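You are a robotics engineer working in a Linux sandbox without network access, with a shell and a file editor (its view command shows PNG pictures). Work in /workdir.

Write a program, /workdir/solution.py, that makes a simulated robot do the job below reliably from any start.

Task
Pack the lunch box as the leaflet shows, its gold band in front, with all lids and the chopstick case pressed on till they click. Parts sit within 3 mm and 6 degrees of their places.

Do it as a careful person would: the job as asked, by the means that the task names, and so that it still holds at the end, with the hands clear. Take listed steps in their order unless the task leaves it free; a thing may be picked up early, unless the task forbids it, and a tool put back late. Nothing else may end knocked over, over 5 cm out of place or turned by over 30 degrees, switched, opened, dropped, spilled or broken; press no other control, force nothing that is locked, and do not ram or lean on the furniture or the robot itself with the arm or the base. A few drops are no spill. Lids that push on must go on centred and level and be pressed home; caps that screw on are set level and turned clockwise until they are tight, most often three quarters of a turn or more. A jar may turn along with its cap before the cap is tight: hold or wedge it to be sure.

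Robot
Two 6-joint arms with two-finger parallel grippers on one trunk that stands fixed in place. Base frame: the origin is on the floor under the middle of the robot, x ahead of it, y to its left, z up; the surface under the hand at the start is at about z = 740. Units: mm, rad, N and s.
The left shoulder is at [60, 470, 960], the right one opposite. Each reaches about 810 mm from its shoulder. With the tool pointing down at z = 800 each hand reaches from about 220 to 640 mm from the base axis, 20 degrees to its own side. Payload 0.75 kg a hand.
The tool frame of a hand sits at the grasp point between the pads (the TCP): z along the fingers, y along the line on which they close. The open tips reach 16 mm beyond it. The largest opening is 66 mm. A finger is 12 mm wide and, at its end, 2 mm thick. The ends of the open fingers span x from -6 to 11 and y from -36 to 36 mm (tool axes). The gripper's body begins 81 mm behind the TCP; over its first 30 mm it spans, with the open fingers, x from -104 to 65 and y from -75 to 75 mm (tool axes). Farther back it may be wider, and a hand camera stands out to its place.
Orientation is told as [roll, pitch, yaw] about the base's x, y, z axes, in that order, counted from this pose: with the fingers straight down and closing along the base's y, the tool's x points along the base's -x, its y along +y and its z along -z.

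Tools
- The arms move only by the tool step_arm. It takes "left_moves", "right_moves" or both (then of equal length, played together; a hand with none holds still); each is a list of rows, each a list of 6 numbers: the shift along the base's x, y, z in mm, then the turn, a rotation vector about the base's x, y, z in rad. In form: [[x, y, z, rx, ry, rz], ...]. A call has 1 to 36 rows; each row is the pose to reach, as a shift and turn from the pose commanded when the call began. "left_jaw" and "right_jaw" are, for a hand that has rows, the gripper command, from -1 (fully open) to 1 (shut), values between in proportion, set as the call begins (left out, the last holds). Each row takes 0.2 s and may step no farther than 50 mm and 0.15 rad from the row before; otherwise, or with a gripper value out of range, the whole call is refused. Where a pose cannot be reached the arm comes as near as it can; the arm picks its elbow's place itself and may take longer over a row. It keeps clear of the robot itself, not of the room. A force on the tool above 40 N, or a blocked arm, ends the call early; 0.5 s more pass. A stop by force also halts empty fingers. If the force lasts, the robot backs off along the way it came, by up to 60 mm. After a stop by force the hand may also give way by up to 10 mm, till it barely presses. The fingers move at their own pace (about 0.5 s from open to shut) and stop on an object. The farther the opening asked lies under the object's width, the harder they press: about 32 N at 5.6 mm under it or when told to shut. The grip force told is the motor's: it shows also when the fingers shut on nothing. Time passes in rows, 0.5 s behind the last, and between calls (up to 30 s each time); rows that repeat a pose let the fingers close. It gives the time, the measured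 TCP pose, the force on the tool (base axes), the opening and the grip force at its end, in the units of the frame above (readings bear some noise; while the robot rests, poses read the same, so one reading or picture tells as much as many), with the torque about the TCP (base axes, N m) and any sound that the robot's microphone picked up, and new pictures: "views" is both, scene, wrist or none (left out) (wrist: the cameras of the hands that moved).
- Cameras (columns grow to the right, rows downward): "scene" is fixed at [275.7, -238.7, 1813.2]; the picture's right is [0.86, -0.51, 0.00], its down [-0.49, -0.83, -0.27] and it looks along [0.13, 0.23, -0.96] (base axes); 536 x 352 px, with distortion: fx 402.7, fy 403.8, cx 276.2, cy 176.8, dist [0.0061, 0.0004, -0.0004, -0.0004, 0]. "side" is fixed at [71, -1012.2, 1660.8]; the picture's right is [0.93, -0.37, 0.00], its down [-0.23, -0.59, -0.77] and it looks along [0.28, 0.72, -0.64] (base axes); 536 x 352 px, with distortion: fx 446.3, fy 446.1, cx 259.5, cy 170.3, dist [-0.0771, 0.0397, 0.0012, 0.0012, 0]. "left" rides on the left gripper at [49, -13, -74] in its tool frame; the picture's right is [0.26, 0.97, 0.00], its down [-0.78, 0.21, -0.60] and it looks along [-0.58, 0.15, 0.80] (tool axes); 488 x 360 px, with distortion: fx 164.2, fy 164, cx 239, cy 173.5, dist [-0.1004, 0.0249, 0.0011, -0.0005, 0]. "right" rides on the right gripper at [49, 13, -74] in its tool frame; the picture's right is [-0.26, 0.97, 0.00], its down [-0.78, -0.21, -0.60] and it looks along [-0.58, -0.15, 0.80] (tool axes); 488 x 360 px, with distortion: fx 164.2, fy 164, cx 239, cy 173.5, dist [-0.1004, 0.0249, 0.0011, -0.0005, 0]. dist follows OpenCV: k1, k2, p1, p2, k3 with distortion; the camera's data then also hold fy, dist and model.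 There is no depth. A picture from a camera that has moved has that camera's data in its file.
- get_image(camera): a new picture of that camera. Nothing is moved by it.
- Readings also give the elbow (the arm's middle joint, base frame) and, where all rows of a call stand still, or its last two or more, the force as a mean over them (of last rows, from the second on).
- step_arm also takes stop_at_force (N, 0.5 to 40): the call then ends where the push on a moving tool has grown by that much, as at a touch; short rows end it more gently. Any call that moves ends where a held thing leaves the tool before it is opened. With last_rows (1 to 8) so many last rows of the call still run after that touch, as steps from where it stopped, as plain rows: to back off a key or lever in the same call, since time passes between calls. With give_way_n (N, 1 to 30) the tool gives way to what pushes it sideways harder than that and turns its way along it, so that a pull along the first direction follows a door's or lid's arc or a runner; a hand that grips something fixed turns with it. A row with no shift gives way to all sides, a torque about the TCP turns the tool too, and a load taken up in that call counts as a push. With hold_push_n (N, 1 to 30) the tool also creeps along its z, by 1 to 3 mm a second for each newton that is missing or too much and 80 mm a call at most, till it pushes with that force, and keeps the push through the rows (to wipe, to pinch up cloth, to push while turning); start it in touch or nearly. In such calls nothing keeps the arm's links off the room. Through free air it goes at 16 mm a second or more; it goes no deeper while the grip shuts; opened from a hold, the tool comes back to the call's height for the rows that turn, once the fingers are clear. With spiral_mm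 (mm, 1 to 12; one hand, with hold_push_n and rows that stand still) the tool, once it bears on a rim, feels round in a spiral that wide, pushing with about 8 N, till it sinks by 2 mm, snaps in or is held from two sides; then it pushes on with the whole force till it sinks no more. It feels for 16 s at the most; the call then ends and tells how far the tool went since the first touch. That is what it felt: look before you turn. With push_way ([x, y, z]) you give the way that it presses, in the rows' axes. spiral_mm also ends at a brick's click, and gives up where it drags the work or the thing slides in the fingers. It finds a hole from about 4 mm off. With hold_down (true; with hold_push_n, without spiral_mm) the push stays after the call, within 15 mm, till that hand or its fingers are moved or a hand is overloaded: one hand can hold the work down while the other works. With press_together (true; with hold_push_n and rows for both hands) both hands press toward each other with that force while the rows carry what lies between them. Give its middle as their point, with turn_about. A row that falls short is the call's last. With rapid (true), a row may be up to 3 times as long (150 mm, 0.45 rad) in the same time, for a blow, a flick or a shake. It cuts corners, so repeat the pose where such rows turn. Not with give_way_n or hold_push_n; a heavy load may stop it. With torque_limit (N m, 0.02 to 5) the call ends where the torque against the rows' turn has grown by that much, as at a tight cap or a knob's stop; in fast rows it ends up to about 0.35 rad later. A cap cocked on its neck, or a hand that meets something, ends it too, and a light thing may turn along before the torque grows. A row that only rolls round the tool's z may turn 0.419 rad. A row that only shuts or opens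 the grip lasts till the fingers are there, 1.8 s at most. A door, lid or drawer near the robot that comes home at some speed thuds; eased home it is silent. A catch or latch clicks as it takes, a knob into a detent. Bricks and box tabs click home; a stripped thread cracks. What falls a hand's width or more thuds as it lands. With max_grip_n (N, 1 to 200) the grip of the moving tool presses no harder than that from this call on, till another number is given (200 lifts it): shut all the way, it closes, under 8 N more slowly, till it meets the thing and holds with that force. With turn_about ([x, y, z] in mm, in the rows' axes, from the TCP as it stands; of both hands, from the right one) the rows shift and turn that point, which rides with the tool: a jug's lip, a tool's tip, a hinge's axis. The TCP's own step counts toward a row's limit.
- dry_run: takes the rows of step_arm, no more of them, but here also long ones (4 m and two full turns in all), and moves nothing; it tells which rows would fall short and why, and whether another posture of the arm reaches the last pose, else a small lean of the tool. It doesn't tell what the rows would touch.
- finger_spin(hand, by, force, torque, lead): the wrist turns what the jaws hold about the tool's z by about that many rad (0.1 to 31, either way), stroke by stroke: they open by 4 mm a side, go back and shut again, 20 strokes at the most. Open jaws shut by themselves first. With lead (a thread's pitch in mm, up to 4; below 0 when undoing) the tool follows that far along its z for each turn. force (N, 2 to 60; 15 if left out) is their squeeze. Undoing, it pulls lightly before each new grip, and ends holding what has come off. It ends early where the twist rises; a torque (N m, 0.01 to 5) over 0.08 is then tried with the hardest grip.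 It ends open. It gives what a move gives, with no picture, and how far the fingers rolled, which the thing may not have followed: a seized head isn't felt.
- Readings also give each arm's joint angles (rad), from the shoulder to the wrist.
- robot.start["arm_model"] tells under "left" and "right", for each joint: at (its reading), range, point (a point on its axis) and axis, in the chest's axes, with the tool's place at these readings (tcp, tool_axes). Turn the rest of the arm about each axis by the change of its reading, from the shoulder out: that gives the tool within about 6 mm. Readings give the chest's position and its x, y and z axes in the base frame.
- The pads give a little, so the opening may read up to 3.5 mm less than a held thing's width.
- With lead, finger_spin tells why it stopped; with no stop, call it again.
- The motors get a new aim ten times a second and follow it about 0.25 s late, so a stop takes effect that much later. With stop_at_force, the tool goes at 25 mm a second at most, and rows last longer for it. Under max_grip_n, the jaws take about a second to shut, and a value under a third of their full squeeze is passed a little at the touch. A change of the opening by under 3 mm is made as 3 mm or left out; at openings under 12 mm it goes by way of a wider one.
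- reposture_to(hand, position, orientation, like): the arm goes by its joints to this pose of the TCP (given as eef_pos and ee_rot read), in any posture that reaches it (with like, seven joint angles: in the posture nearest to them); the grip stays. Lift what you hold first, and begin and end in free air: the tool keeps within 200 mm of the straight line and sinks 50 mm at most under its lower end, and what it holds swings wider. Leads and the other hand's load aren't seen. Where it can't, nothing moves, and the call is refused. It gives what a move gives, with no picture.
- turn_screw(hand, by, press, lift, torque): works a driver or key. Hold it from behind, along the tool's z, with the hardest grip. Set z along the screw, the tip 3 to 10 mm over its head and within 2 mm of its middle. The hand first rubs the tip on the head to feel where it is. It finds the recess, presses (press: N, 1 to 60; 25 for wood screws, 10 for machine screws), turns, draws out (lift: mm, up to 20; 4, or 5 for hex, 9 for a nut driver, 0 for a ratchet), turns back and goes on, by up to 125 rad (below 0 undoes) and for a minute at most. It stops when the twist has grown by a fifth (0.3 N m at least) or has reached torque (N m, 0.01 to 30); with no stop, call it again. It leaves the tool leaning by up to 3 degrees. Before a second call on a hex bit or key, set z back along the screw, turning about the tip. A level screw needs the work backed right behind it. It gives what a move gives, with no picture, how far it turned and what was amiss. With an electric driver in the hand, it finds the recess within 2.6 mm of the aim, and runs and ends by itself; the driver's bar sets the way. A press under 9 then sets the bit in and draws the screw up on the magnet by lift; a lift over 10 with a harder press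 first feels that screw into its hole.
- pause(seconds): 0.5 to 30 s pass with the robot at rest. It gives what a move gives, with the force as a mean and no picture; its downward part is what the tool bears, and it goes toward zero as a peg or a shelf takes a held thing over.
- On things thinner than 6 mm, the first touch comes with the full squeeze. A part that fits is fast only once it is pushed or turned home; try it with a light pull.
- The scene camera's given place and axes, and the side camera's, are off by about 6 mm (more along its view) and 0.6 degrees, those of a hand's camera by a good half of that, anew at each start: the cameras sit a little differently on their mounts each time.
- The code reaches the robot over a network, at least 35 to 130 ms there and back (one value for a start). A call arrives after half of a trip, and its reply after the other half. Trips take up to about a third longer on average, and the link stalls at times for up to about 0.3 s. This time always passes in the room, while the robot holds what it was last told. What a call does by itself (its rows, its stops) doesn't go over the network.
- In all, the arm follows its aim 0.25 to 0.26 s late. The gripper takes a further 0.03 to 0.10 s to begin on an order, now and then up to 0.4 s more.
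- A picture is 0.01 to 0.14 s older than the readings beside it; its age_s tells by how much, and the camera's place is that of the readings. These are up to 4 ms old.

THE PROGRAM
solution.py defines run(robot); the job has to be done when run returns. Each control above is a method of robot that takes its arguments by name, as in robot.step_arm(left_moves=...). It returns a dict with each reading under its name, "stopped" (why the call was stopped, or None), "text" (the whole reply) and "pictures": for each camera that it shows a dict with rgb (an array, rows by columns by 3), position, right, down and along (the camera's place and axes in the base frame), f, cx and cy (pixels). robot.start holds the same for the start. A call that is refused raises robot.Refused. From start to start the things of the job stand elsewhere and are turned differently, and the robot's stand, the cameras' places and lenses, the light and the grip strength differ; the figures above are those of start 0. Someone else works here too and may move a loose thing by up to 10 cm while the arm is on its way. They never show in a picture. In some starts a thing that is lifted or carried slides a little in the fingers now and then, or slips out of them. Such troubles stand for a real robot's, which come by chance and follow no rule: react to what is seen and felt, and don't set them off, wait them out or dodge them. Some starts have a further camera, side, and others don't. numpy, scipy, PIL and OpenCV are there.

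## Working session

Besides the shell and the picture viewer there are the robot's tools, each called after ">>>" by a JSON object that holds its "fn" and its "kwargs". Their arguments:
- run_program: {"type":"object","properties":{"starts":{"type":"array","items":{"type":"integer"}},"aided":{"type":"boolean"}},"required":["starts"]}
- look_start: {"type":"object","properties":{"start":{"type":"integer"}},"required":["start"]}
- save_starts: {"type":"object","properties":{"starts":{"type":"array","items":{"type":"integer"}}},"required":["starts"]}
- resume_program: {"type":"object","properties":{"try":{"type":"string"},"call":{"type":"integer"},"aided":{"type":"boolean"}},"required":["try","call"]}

Start 0 reads:
time_s: 0.0
left_eef_pos: [325.0, 263.7, 1080.5]
left_ee_rot: [0.009, 0.009, -0.005]
left_force: [-0.4, 0.2, 1.1]
left_wrist_torque: [0.01, 0.01, 0.01]
left_gripper_width: 65.9
left_grip_force: 0.1
left_joint angles: [0.661, -0.068, 0.0, 1.583, -0.002, 1.641, 0.656]
left_elbow: [91.1, 446.0, 1263.0]
right_eef_pos: [286.5, -31.7, 1051.6]
right_ee_rot: [-0.016, 0.009, 0.004]
right_force: [0.2, 0.4, 0.0]
right_wrist_torque: [0.04, -0.03, 0.02]
right_gripper_width: 65.9
right_grip_force: 0.0
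right_joint angles: [1.094, 0.532, 0.0, 0.827, 0.002, 1.799, 1.089]
right_elbow: [153.0, -289.0, 1187.9]
chest position: [0.0, -0.1, 960.1]
chest axes: [[1.0, 0.0, 0.0], [0.0, 1.0, 0.0], [0.0, 0.0, 1.0]]
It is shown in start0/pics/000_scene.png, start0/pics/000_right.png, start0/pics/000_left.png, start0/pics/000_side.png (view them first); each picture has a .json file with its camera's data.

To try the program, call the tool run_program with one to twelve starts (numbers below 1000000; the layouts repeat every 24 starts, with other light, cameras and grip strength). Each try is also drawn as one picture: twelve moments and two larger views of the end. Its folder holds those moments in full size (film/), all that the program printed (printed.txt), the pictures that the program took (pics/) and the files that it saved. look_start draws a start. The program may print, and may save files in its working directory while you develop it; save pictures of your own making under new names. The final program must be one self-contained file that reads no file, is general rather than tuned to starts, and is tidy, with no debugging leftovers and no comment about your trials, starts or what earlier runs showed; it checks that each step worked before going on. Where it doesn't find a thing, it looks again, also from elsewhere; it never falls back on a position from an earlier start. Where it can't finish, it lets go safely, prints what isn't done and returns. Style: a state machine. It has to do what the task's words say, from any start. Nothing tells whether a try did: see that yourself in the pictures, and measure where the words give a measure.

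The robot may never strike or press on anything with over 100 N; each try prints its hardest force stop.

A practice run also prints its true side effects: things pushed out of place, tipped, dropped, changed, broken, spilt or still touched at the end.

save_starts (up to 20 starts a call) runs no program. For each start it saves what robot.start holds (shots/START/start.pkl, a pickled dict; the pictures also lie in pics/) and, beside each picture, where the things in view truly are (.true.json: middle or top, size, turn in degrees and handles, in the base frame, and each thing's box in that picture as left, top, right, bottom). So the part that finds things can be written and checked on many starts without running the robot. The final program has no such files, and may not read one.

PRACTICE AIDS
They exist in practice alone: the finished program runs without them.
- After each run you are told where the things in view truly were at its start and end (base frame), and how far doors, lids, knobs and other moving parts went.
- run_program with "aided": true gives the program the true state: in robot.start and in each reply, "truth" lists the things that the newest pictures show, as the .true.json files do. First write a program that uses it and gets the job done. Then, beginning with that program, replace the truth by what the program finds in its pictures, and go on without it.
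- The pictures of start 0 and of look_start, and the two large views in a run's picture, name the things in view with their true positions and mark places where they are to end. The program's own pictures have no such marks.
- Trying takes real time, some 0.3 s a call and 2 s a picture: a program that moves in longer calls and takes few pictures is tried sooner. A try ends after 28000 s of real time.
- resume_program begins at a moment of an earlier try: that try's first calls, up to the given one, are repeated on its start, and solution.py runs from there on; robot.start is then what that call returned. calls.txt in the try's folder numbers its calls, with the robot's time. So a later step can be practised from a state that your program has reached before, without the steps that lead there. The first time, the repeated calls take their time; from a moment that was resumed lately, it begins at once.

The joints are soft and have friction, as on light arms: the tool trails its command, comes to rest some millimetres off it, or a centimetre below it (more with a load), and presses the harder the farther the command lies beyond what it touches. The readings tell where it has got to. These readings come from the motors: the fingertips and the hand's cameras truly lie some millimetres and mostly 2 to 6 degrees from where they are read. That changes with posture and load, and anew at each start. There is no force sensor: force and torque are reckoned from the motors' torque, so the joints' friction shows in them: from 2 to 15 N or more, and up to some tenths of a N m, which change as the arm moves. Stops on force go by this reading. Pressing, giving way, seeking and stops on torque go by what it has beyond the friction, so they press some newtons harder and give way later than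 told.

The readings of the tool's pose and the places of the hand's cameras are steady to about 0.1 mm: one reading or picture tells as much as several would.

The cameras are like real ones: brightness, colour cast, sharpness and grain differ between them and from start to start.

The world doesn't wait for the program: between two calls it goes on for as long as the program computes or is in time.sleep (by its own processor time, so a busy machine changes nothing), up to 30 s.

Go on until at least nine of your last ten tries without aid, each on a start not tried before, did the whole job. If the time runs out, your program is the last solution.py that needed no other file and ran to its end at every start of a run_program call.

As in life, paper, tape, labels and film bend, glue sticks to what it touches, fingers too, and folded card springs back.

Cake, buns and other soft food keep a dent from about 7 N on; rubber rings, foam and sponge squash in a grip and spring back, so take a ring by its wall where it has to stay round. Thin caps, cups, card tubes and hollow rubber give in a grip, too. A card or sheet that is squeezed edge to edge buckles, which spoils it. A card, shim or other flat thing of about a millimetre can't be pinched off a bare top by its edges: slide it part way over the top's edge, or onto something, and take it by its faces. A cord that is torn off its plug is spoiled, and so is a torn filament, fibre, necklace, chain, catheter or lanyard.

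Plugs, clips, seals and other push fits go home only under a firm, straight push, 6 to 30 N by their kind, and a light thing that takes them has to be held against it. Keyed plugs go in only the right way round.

```bash
cd /workdir; ls -laR . | head -50; nproc; free -g; python3 -V; pip list 2>/dev/null
```

```text
.:
total 16
drwxr-xr-x  4 agent agent 4096 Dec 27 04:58 .
drwxr-xr-x 22 root  root  4096 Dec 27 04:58 ..
drwxr-xr-x  2 agent agent 4096 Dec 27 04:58 pics
drwxr-xr-x  3 agent agent 4096 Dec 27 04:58 start0

./pics:
total 8
drwxr-xr-x 2 agent agent 4096 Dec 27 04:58 .
drwxr-xr-x 4 agent agent 4096 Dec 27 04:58 ..

./start0:
total 12
drwxr-xr-x 3 agent agent 4096 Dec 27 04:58 .
drwxr-xr-x 4 agent agent 4096 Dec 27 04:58 ..
drwxr-xr-x 2 agent agent 4096 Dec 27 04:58 pics

./start0/pics:
total 1112
drwxr-xr-x 2 agent agent   4096 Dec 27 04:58 .
drwxr-xr-x 3 agent agent   4096 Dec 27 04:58 ..
-rw-r--r-- 1 agent agent    271 Jan  1  1970 000_left.json
-rw-r--r-- 1 agent agent 289464 Jan  1  1970 000_left.png
-rw-r--r-- 1 agent agent    275 Jan  1  1970 000_right.json
-rw-r--r-- 1 agent agent 222495 Jan  1  1970 000_right.png
-rw-r--r-- 1 agent agent    276 Jan  1  1970 000_scene.json
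-rw-r--r-- 1 agent agent 317523 Jan  1  1970 000_scene.png
-rw-r--r-- 1 agent agent    274 Jan  1  1970 000_side.json
-rw-r--r-- 1 agent agent 276450 Jan  1  1970 000_side.png
2
               total        used        free      shared  buff/cache   available
Mem:               3           0           3           0           0           3
Swap:              0           0           0
Python 3.13.15
```

View /workdir/start0/pics/000_scene.png

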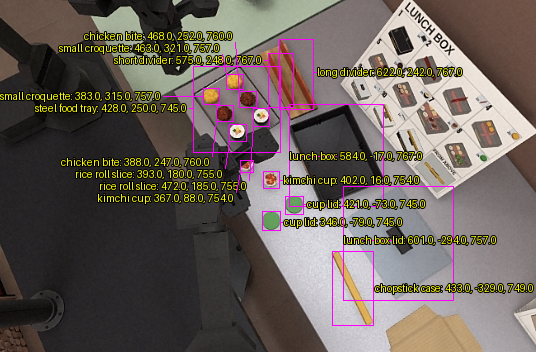

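View /workdir/start0/pics/000_right.png

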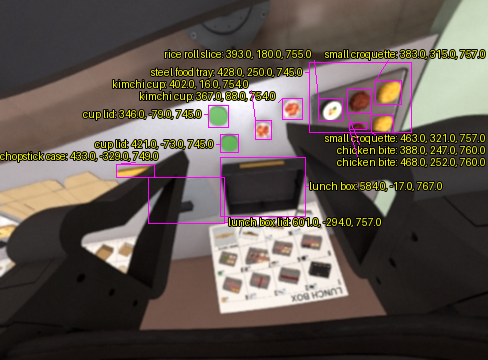

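View /workdir/start0/pics/000_left.png

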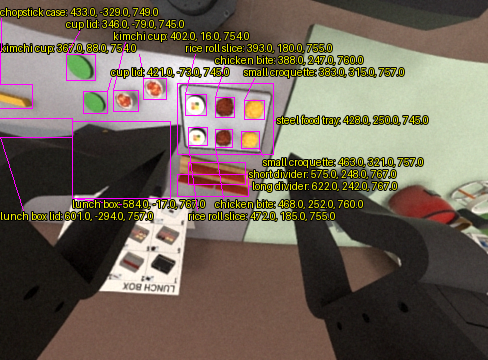

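View /workdir/start0/pics/000_side.png

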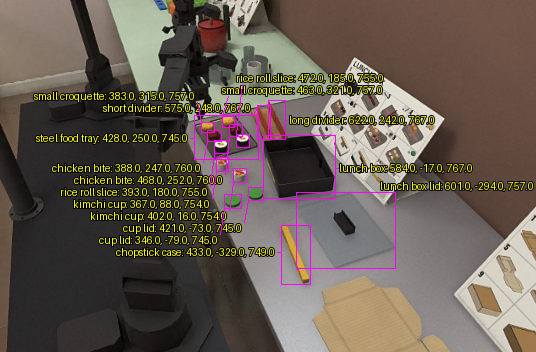

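>>> {"fn": "save_starts", "kwargs": {"starts": [0,1,2,3,4,5,6,7,8,9,10,11]}}

```text
shots/0: start.pkl, pics/000_scene.true.json, pics/000_right.true.json, pics/000_left.true.json, pics/000_side.true.json
shots/1: start.pkl, pics/000_scene.true.json, pics/000_right.true.json, pics/000_left.true.json, pics/000_side.true.json
shots/2: start.pkl, pics/000_scene.true.json, pics/000_right.true.json, pics/000_left.true.json, pics/000_side.true.json
shots/3: start.pkl, pics/000_scene.true.json, pics/000_right.true.json, pics/000_left.true.json, pics/000_side.true.json
shots/4: start.pkl, pics/000_scene.true.json, pics/000_right.true.json, pics/000_left.true.json, pics/000_side.true.json
shots/5: start.pkl, pics/000_scene.true.json, pics/000_right.true.json, pics/000_left.true.json, pics/000_side.true.json
shots/6: start.pkl, pics/000_scene.true.json, pics/000_right.true.json, pics/000_left.true.json, pics/000_side.true.json
shots/7: start.pkl, pics/000_scene.true.json, pics/000_right.true.json, pics/000_left.true.json, pics/000_side.true.json
shots/8: start.pkl, pics/000_scene.true.json, pics/000_right.true.json, pics/000_left.true.json, pics/000_side.true.json
shots/9: start.pkl, pics/000_scene.true.json, pics/000_right.true.json, pics/000_left.true.json, pics/000_side.true.json
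shots/10: start.pkl, pics/000_scene.true.json, pics/000_right.true.json, pics/000_left.true.json, pics/000_side.true.json
shots/11: start.pkl, pics/000_scene.true.json, pics/000_right.true.json, pics/000_left.true.json, pics/000_side.true.json
```

>>> {"fn": "save_starts", "kwargs": {"starts": [12,13,14,15,16,17,18,19,20,21,22,23]}}

```text
shots/12: start.pkl, pics/000_scene.true.json, pics/000_right.true.json, pics/000_left.true.json, pics/000_side.true.json
shots/13: start.pkl, pics/000_scene.true.json, pics/000_right.true.json, pics/000_left.true.json, pics/000_side.true.json
shots/14: start.pkl, pics/000_scene.true.json, pics/000_right.true.json, pics/000_left.true.json, pics/000_side.true.json
shots/15: start.pkl, pics/000_scene.true.json, pics/000_right.true.json, pics/000_left.true.json, pics/000_side.true.json
shots/16: start.pkl, pics/000_scene.true.json, pics/000_right.true.json, pics/000_left.true.json, pics/000_side.true.json
shots/17: start.pkl, pics/000_scene.true.json, pics/000_right.true.json, pics/000_left.true.json, pics/000_side.true.json
shots/18: start.pkl, pics/000_scene.true.json, pics/000_right.true.json, pics/000_left.true.json, pics/000_side.true.json
shots/19: start.pkl, pics/000_scene.true.json, pics/000_right.true.json, pics/000_left.true.json, pics/000_side.true.json
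shots/20: start.pkl, pics/000_scene.true.json, pics/000_right.true.json, pics/000_left.true.json, pics/000_side.true.json
shots/21: start.pkl, pics/000_scene.true.json, pics/000_right.true.json, pics/000_left.true.json, pics/000_side.true.json
shots/22: start.pkl, pics/000_scene.true.json, pics/000_right.true.json, pics/000_left.true.json, pics/000_side.true.json
shots/23: start.pkl, pics/000_scene.true.json, pics/000_right.true.json, pics/000_left.true.json, pics/000_side.true.json
```

```bash
cd /workdir; ls shots/0 shots/0/pics; cat shots/0/pics/000_scene.true.json; python3 -c "
import pickle
s=pickle.load(open('shots/0/start.pkl','rb'))
for k,v in s.items():
    if k=='pictures':
        for c,p in v.items(): print(c,{a:(b if a!='rgb' else b.shape) for a,b in p.items()})
    else: print(k,repr(v))
"
```

```text
shots/0:
pics
start.pkl

shots/0/pics:
000_left.json
000_left.png
000_left.true.json
000_right.json
000_right.png
000_right.true.json
000_scene.json
000_scene.png
000_scene.true.json
000_side.json
000_side.png
000_side.true.json
{"time_s": 0.0, "things": [{"name": "lunch box", "centre": [584.0, -17.0, 767.0], "size": [228.0, 173.0, 54.0], "yaw": -100.0, "tilt": 0, "foot_top_z": [740.0, 794.0], "box": [289, 104, 383, 206]}, {"name": "long divider", "centre": [622.0, 242.0, 767.0], "size": [218.0, 4.0, 46.0], "yaw": -97.0, "tilt": 0, "foot_top_z": [744.0, 790.0], "box": [279, 39, 313, 109]}, {"name": "short divider", "centre": [575.0, 248.0, 767.0], "size": [163.0, 4.0, 46.0], "yaw": -97.0, "tilt": 0, "foot_top_z": [744.0, 790.0], "box": [268, 53, 293, 107]}, {"name": "small croquette", "centre": [383.0, 315.0, 757.0], "size": [45.0, 43.0, 26.0], "yaw": -86.0, "tilt": 0, "foot_top_z": [744.0, 770.0], "box": [203, 88, 219, 104]}, {"name": "small croquette", "centre":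 [463.0, 321.0, 757.0], "size": [45.0, 43.0, 26.0], "yaw": -86.0, "tilt": 0, "foot_top_z": [744.0, 770.0], "box": [226, 74, 243, 89]}, {"name": "chicken bite", "centre": [388.0, 247.0, 760.0], "size": [41.0, 41.0, 32.0], "yaw": -86.0, "tilt": 0, "foot_top_z": [744.0, 776.0], "box": [216, 105, 233, 121]}, {"name": "chicken bite", "centre": [468.0, 252.0, 760.0], "size": [41.0, 41.0, 32.0], "yaw": -86.0, "tilt": 0, "foot_top_z": [744.0, 776.0], "box": [239, 91, 256, 107]}, {"name": "rice roll slice", "centre": [393.0, 180.0, 755.0], "size": [44.0, 44.0, 23.0], "yaw": -86.0, "tilt": 0, "foot_top_z": [744.0, 767.0], "box": [229, 124, 246, 141]}, {"name": "rice roll slice", "centre": [472.0, 185.0, 755.0], "size": [44.0, 44.0, 23.0], "yaw": -86.0, "tilt": 0, "foot_top_z": [744.0, 767.0], "box": [253, 108, 269, 126]}, {"name": "kimchi cup", "centre": [367.0, 88.0, 754.0], "size": [41.0, 41.0, 28.0], "yaw": -178.0, "tilt": 0, "foot_top_z": [740.0, 768.0], "box": [240, 160, 253, 172]}, {"name": "kimchi cup", "centre": [402.0, 16.0, 754.0], "size": [41.0, 41.0, 28.0], "yaw": 44.0, "tilt": 0, "foot_top_z": [740.0, 768.0], "box": [263, 171, 279, 188]}, {"name": "cup lid", "centre": [421.0, -73.0, 745.0], "size": [47.0, 47.0, 10.0], "yaw": -17.0, "tilt": 0, "foot_top_z": [740.0, 750.0], "box": [285, 196, 303, 214]}, {"name": "cup lid", "centre": [346.0, -79.0, 745.0], "size": [47.0, 47.0, 10.0], "yaw": -79.0, "tilt": 0, "foot_top_z": [740.0, 750.0], "box": [262, 211, 280, 230]}, {"name": "lunch box lid", "centre": [601.0, -294.0, 757.0], "size": [236.0, 181.0, 35.0], "yaw": -90.0, "tilt": 0, "foot_top_z": [740.0, 775.0], "box": [343, 186, 453, 300]}, {"name": "chopstick case", "centre": [433.0, -329.0, 749.0], "size": [190.0, 18.0, 18.0], "yaw": -97.0, "tilt": 0, "foot_top_z": [740.0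, 758.0], "box": [332, 251, 373, 325]}, {"name": "steel food tray", "centre": [428.0, 250.0, 745.0], "size": [215.0, 165.0, 11.0], "yaw": -86.0, "tilt": 0, "foot_top_z": [740.0, 751.0], "box": [193, 66, 280, 152]}]}stopped None
text 'time_s: 0.0\nleft_eef_pos: [325.0, 263.7, 1080.5]\nleft_ee_rot: [0.009, 0.009, -0.005]\nleft_force: [-0.4, 0.2, 1.1]\nleft_wrist_torque: [0.01, 0.01, 0.01]\nleft_gripper_width: 65.9\nleft_grip_force: 0.1\nleft_joint angles: [0.661, -0.068, 0.0, 1.583, -0.002, 1.641, 0.656]\nleft_elbow: [91.1, 446.0, 1263.0]\nright_eef_pos: [286.5, -31.7, 1051.6]\nright_ee_rot: [-0.016, 0.009, 0.004]\nright_force: [0.2, 0.4, 0.0]\nright_wrist_torque: [0.04, -0.03, 0.02]\nright_gripper_width: 65.9\nright_grip_force: 0.0\nright_joint angles: [1.094, 0.532, 0.0, 0.827, 0.002, 1.799, 1.089]\nright_elbow: [153.0, -289.0, 1187.9]\nchest position: [0.0, -0.1, 960.1]\nchest axes: [[1.0, 0.0, 0.0], [0.0, 1.0, 0.0], [0.0, 0.0, 1.0]]'
time_s 0.0
left_eef_pos [325.0, 263.7, 1080.5]
left_ee_rot [0.009, 0.009, -0.005]
left_force [-0.4, 0.2, 1.1]
left_wrist_torque [0.01, 0.01, 0.01]
left_gripper_width 65.9
left_grip_force 0.1
left_joint angles [0.661, -0.068, 0.0, 1.583, -0.002, 1.641, 0.656]
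left_elbow [91.1, 446.0, 1263.0]
right_eef_pos [286.5, -31.7, 1051.6]
right_ee_rot [-0.016, 0.009, 0.004]
right_force [0.2, 0.4, 0.0]
right_wrist_torque [0.04, -0.03, 0.02]
right_gripper_width 65.9
right_grip_force 0.0
right_joint angles [1.094, 0.532, 0.0, 0.827, 0.002, 1.799, 1.089]
right_elbow [153.0, -289.0, 1187.9]
chest position [0.0, -0.1, 960.1]
chest axes [[1.0, 0.0, 0.0], [0.0, 1.0, 0.0], [0.0, 0.0, 1.0]]
scene {'position': array([ 275.7, -238.7, 1813.2]), 'right': array([ 0.8614, -0.5079,  0.    ]), 'down': array([-0.4897, -0.8305, -0.2653]), 'along': array([ 0.1348,  0.2285, -0.9642]), 'f': 402.7, 'cx': 276.2, 'cy': 176.8, 'fy': 403.8, 'dist': array([ 0.0061,  0.0004, -0.0004, -0.0004,  0.    ]), 'model': 'radial', 'age_s': 0.118, 'rgb': (352, 536, 3)}
right {'position': array([ 239.5,  -16.5, 1125.9]), 'right': array([ 0.2524,  0.9675, -0.018 ]), 'down': array([ 0.7823, -0.193 ,  0.5922]), 'along': array([ 0.5695, -0.1636, -0.8056]), 'f': 164.2, 'cx': 239.0, 'cy': 173.5, 'fy': 164.0, 'dist': array([-0.1004,  0.0249,  0.0011, -0.0005,  0.    ]), 'model': 'radial', 'age_s': 0.046, 'rgb': (360, 488, 3)}
left {'position': array([ 276.3,  250.6, 1154.9]), 'right': array([-0.2506,  0.968 ,  0.0111]), 'down': array([0.783 , 0.196 , 0.5904]), 'along': array([ 0.5693,  0.1567, -0.807 ]), 'f': 164.2, 'cx': 239.0, 'cy': 173.5, 'fy': 164.0, 'dist': array([-0.1004,  0.0249,  0.0011, -0.0005,  0.    ]), 'model': 'radial', 'age_s': 0.036, 'rgb': (360, 488, 3)}
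side {'position': array([   71. , -1012.2,  1660.8]), 'right': array([ 0.9301, -0.3674,  0.    ]), 'down': array([-0.2343, -0.5931, -0.7703]), 'along': array([ 0.283 ,  0.7164, -0.6377]), 'f': 446.3, 'cx': 259.5, 'cy': 170.3, 'fy': 446.1, 'dist': array([-0.0771,  0.0397,  0.0012,  0.0012,  0.    ]), 'model': 'radial', 'age_s': 0.086, 'rgb': (352, 536, 3)}
arm_model {'left': {'at': [0.66218, -0.06824, 0.0, 1.58232, -0.00105, 1.64131, 0.65677], 'range': [[-3.05433, 3.05433], [-1.81514, 1.22173], [0.0, 0.0], [0.03491, 3.10669], [-3.05433, 3.05433], [-1.8326, 2.19911], [-3.05433, 3.05433]], 'point': [[60.0, 470.0, -48.1], [60.0, 470.0, 0.0], [60.0, 470.0, 0.0], [90.7, 446.0, 303.4], [248.2, 323.3, 314.7], [326.9, 261.9, 320.4], [325.9, 262.8, 215.6]], 'axis': [[0.0, 0.0, -1.0], [0.6149, 0.7886, 0.0], [0.0, 0.0, 0.0], [0.6149, 0.7886, 0.0], [-0.7873, 0.6139, -0.0566], [0.6149, 0.7886, 0.001], [0.0102, -0.0093, 0.9999]], 'slides': [False, False, False, False, False, False, False], 'tcp': [325.0, 263.7, 120.6], 'tool_axes': [[-0.9999, 0.0046, 0.0095], [0.0047, 0.9999, 0.0093], [-0.0094, 0.0093, -0.9999]]}, 'right': {'at': [1.09362, 0.53215, 0.0, 0.82711, 0.0014, 1.80031, 1.08891], 'range': [[-3.05433, 3.05433], [-1.81514, 1.22173], [0.0, 0.0], [0.03491, 3.10669], [-3.05433, 3.05433], [-1.8326, 2.19911], [-3.05433, 3.05433]], 'point': [[60.0, -470.0, -48.0], [60.0, -470.0, 0.0], [60.0, -470.0, 0.0], [153.5, -289.2, 228.3], [243.3, -115.5, 270.3], [288.1, -28.6, 291.3], [287.2, -30.2, 186.6]], 'axis': [[0.0, 0.0, 1.0], [-0.8883, 0.4592, 0.0], [0.0, 0.0, 0.0], [-0.8883, 0.4592, 0.0], [0.449, 0.8685, 0.21], [-0.8885, 0.459, 0.0013], [-0.0094, -0.0154, -0.9998]], 'slides': [False, False, False, False, False, False, False], 'tcp': [286.4, -31.7, 91.6], 'tool_axes': [[-1.0, -0.0043, 0.0086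], [-0.0044, 0.9999, -0.0153], [-0.0086, -0.0154, -0.9998]]}}
```

```bash
cd /workdir; mkdir -p tmp; cat > tmp/mont.py <<'E'
import sys,pickle,numpy as np,cv2
from PIL import Image
def load(s): return pickle.load(open(f'/workdir/shots/{s}/start.pkl','rb'))
if __name__=='__main__':
    for k in range(3):
        ims=[load(s)['pictures']['scene']['rgb'] for s in range(8*k,8*k+8)]
        ims.append(np.zeros_like(ims[0]))
        M=np.vstack([np.hstack(ims[i*3:i*3+3]) for i in range(3)])
        Image.fromarray(M).save(f'/workdir/tmp/m{k}.png')
    for s in range(24):
        st=load(s); print(s,list(st['pictures']),st['pictures']['scene']['position'],st['pictures']['scene']['f'],st['pictures']['scene']['rgb'].shape, st['left_eef_pos'],st['right_eef_pos'],st['chest position'])
    im=load(0)['pictures']['scene']['rgb']
    Image.fromarray(cv2.resize(im,None,fx=3,fy=3,interpolation=cv2.INTER_CUBIC)).save('/workdir/tmp/a.png')
E
python3 tmp/mont.py
```

```text
0 ['scene', 'right', 'left', 'side'] [ 275.7 -238.7 1813.2] 402.7 (352, 536, 3) [325.0, 263.7, 1080.5] [286.5, -31.7, 1051.6] [0.0, -0.1, 960.1]
1 ['scene', 'right', 'left', 'side'] [ 628.6 -286.3 1863.6] 314.7 (352, 536, 3) [329.5, 127.7, 1044.9] [264.7, -114.1, 1067.4] [-0.2, -0.1, 960.0]
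2 ['scene', 'right', 'left', 'side'] [ 698.  -137.2 1827.1] 410.7 (352, 536, 3) [284.1, 50.8, 1047.4] [300.1, -187.2, 1087.2] [-0.0, 0.1, 960.1]
3 ['scene', 'right', 'left', 'side'] [ 110.5   23.4 1849.8] 388.5 (352, 536, 3) [422.3, 369.3, 1050.5] [351.4, -22.6, 957.4] [0.0, 0.2, 959.9]
4 ['scene', 'right', 'left', 'side'] [ -59.5   28.8 2126.4] 478.4 (352, 536, 3) [361.9, 208.1, 1049.5] [281.2, -60.2, 1045.8] [-0.1, 0.1, 960.0]
5 ['scene', 'right', 'left', 'side'] [  44.  -195.1 1780. ] 445.2 (352, 536, 3) [282.0, 59.7, 1069.9] [341.1, -240.6, 1018.1] [-0.1, -0.1, 959.9]
6 ['scene', 'right', 'left', 'side'] [ 538.6 -122.  1863.5] 314.1 (352, 536, 3) [366.3, 200.3, 1004.6] [331.2, -121.3, 1016.1] [0.0, -0.1, 959.8]
7 ['scene', 'right', 'left', 'side'] [ 144.3  -85.8 1807.1] 423.1 (352, 536, 3) [363.1, 205.3, 986.3] [342.8, -78.9, 1034.2] [0.1, 0.0, 960.0]
8 ['scene', 'right', 'left', 'side'] [ 457.3  115.5 1852.2] 304.9 (352, 536, 3) [313.5, 162.6, 1069.6] [331.4, -120.1, 1024.1] [0.1, 0.0, 960.1]
9 ['scene', 'right', 'left', 'side'] [  65.8  226.9 1777.2] 324.7 (352, 536, 3) [439.0, 359.9, 987.0] [350.0, -30.6, 958.0] [0.1, 0.0, 960.0]
10 ['scene', 'right', 'left', 'side'] [  72.5 -278.6 1804.2] 465.3 (352, 536, 3) [280.5, 69.3, 1076.7] [390.6, -217.3, 1033.9] [0.0, 0.0, 959.8]
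11 ['scene', 'right', 'left', 'side'] [ 255.6 -358.  1805.1] 392.2 (352, 536, 3) [355.4, 219.0, 1053.2] [270.1, -102.1, 1063.1] [0.0, 0.2, 959.9]
12 ['scene', 'right', 'left', 'side'] [ 199.7  157.1 1776.7] 321.2 (352, 536, 3) [274.2, 90.7, 1054.8] [325.9, -135.1, 1034.7] [0.0, 0.1, 960.2]
13 ['scene', 'right', 'left', 'side'] [ 274.4   98.5 1855.5] 435.7 (352, 536, 3) [400.1, 410.2, 1053.4] [351.6, -14.9, 957.6] [-0.1, 0.1, 959.9]
14 ['scene', 'right', 'left', 'side'] [ 170.9  106.5 1869.4] 384.5 (352, 536, 3) [421.2, 422.0, 1036.7] [347.1, -56.6, 958.2] [0.1, 0.1, 959.9]
15 ['scene', 'right', 'left', 'side'] [  -2.4 -183.6 1789.8] 370.9 (352, 536, 3) [343.7, 78.3, 1025.7] [358.6, -214.5, 1028.3] [0.1, 0.1, 960.1]
16 ['scene', 'right', 'left', 'side'] [  43.7 -182.5 1834.7] 437.3 (352, 536, 3) [279.7, 70.9, 1063.0] [372.6, -187.3, 986.4] [-0.1, 0.1, 960.0]
17 ['scene', 'right', 'left', 'side'] [ 659.7 -191.1 1834.5] 288.2 (352, 536, 3) [365.4, 201.8, 982.2] [281.3, -63.6, 1045.8] [0.0, 0.2, 960.0]
18 ['scene', 'right', 'left', 'side'] [ 544.2 -350.4 1827.8] 302.1 (352, 536, 3) [330.4, 123.7, 1049.2] [341.7, -240.6, 1023.4] [-0.0, 0.0, 960.1]
19 ['scene', 'right', 'left', 'side'] [ 164.  -302.6 1798.1] 431.8 (352, 536, 3) [313.1, 164.9, 1083.9] [385.1, -159.0, 984.4] [0.0, 0.0, 960.0]
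20 ['scene', 'right', 'left', 'side'] [  74.2 -201.7 1810.6] 445.0 (352, 536, 3) [364.8, 201.6, 987.4] [378.6, -174.1, 996.2] [-0.0, -0.3, 960.0]
21 ['scene', 'right', 'left', 'side'] [  95.6 -166.4 1792.5] 454.1 (352, 536, 3) [393.8, 134.8, 959.3] [371.6, -189.2, 980.2] [0.0, 0.2, 960.1]
22 ['scene', 'right', 'left', 'side'] [ 257.3   13.4 1837.1] 334.8 (352, 536, 3) [278.4, 76.3, 1079.6] [365.6, -199.6, 990.6] [-0.0, -0.0, 959.9]
23 ['scene', 'right', 'left', 'side'] [ 334.4  182.1 1824.1] 276.5 (352, 536, 3) [387.6, 253.1, 1044.9] [328.7, -127.5, 984.6] [0.1, -0.1, 960.0]
```

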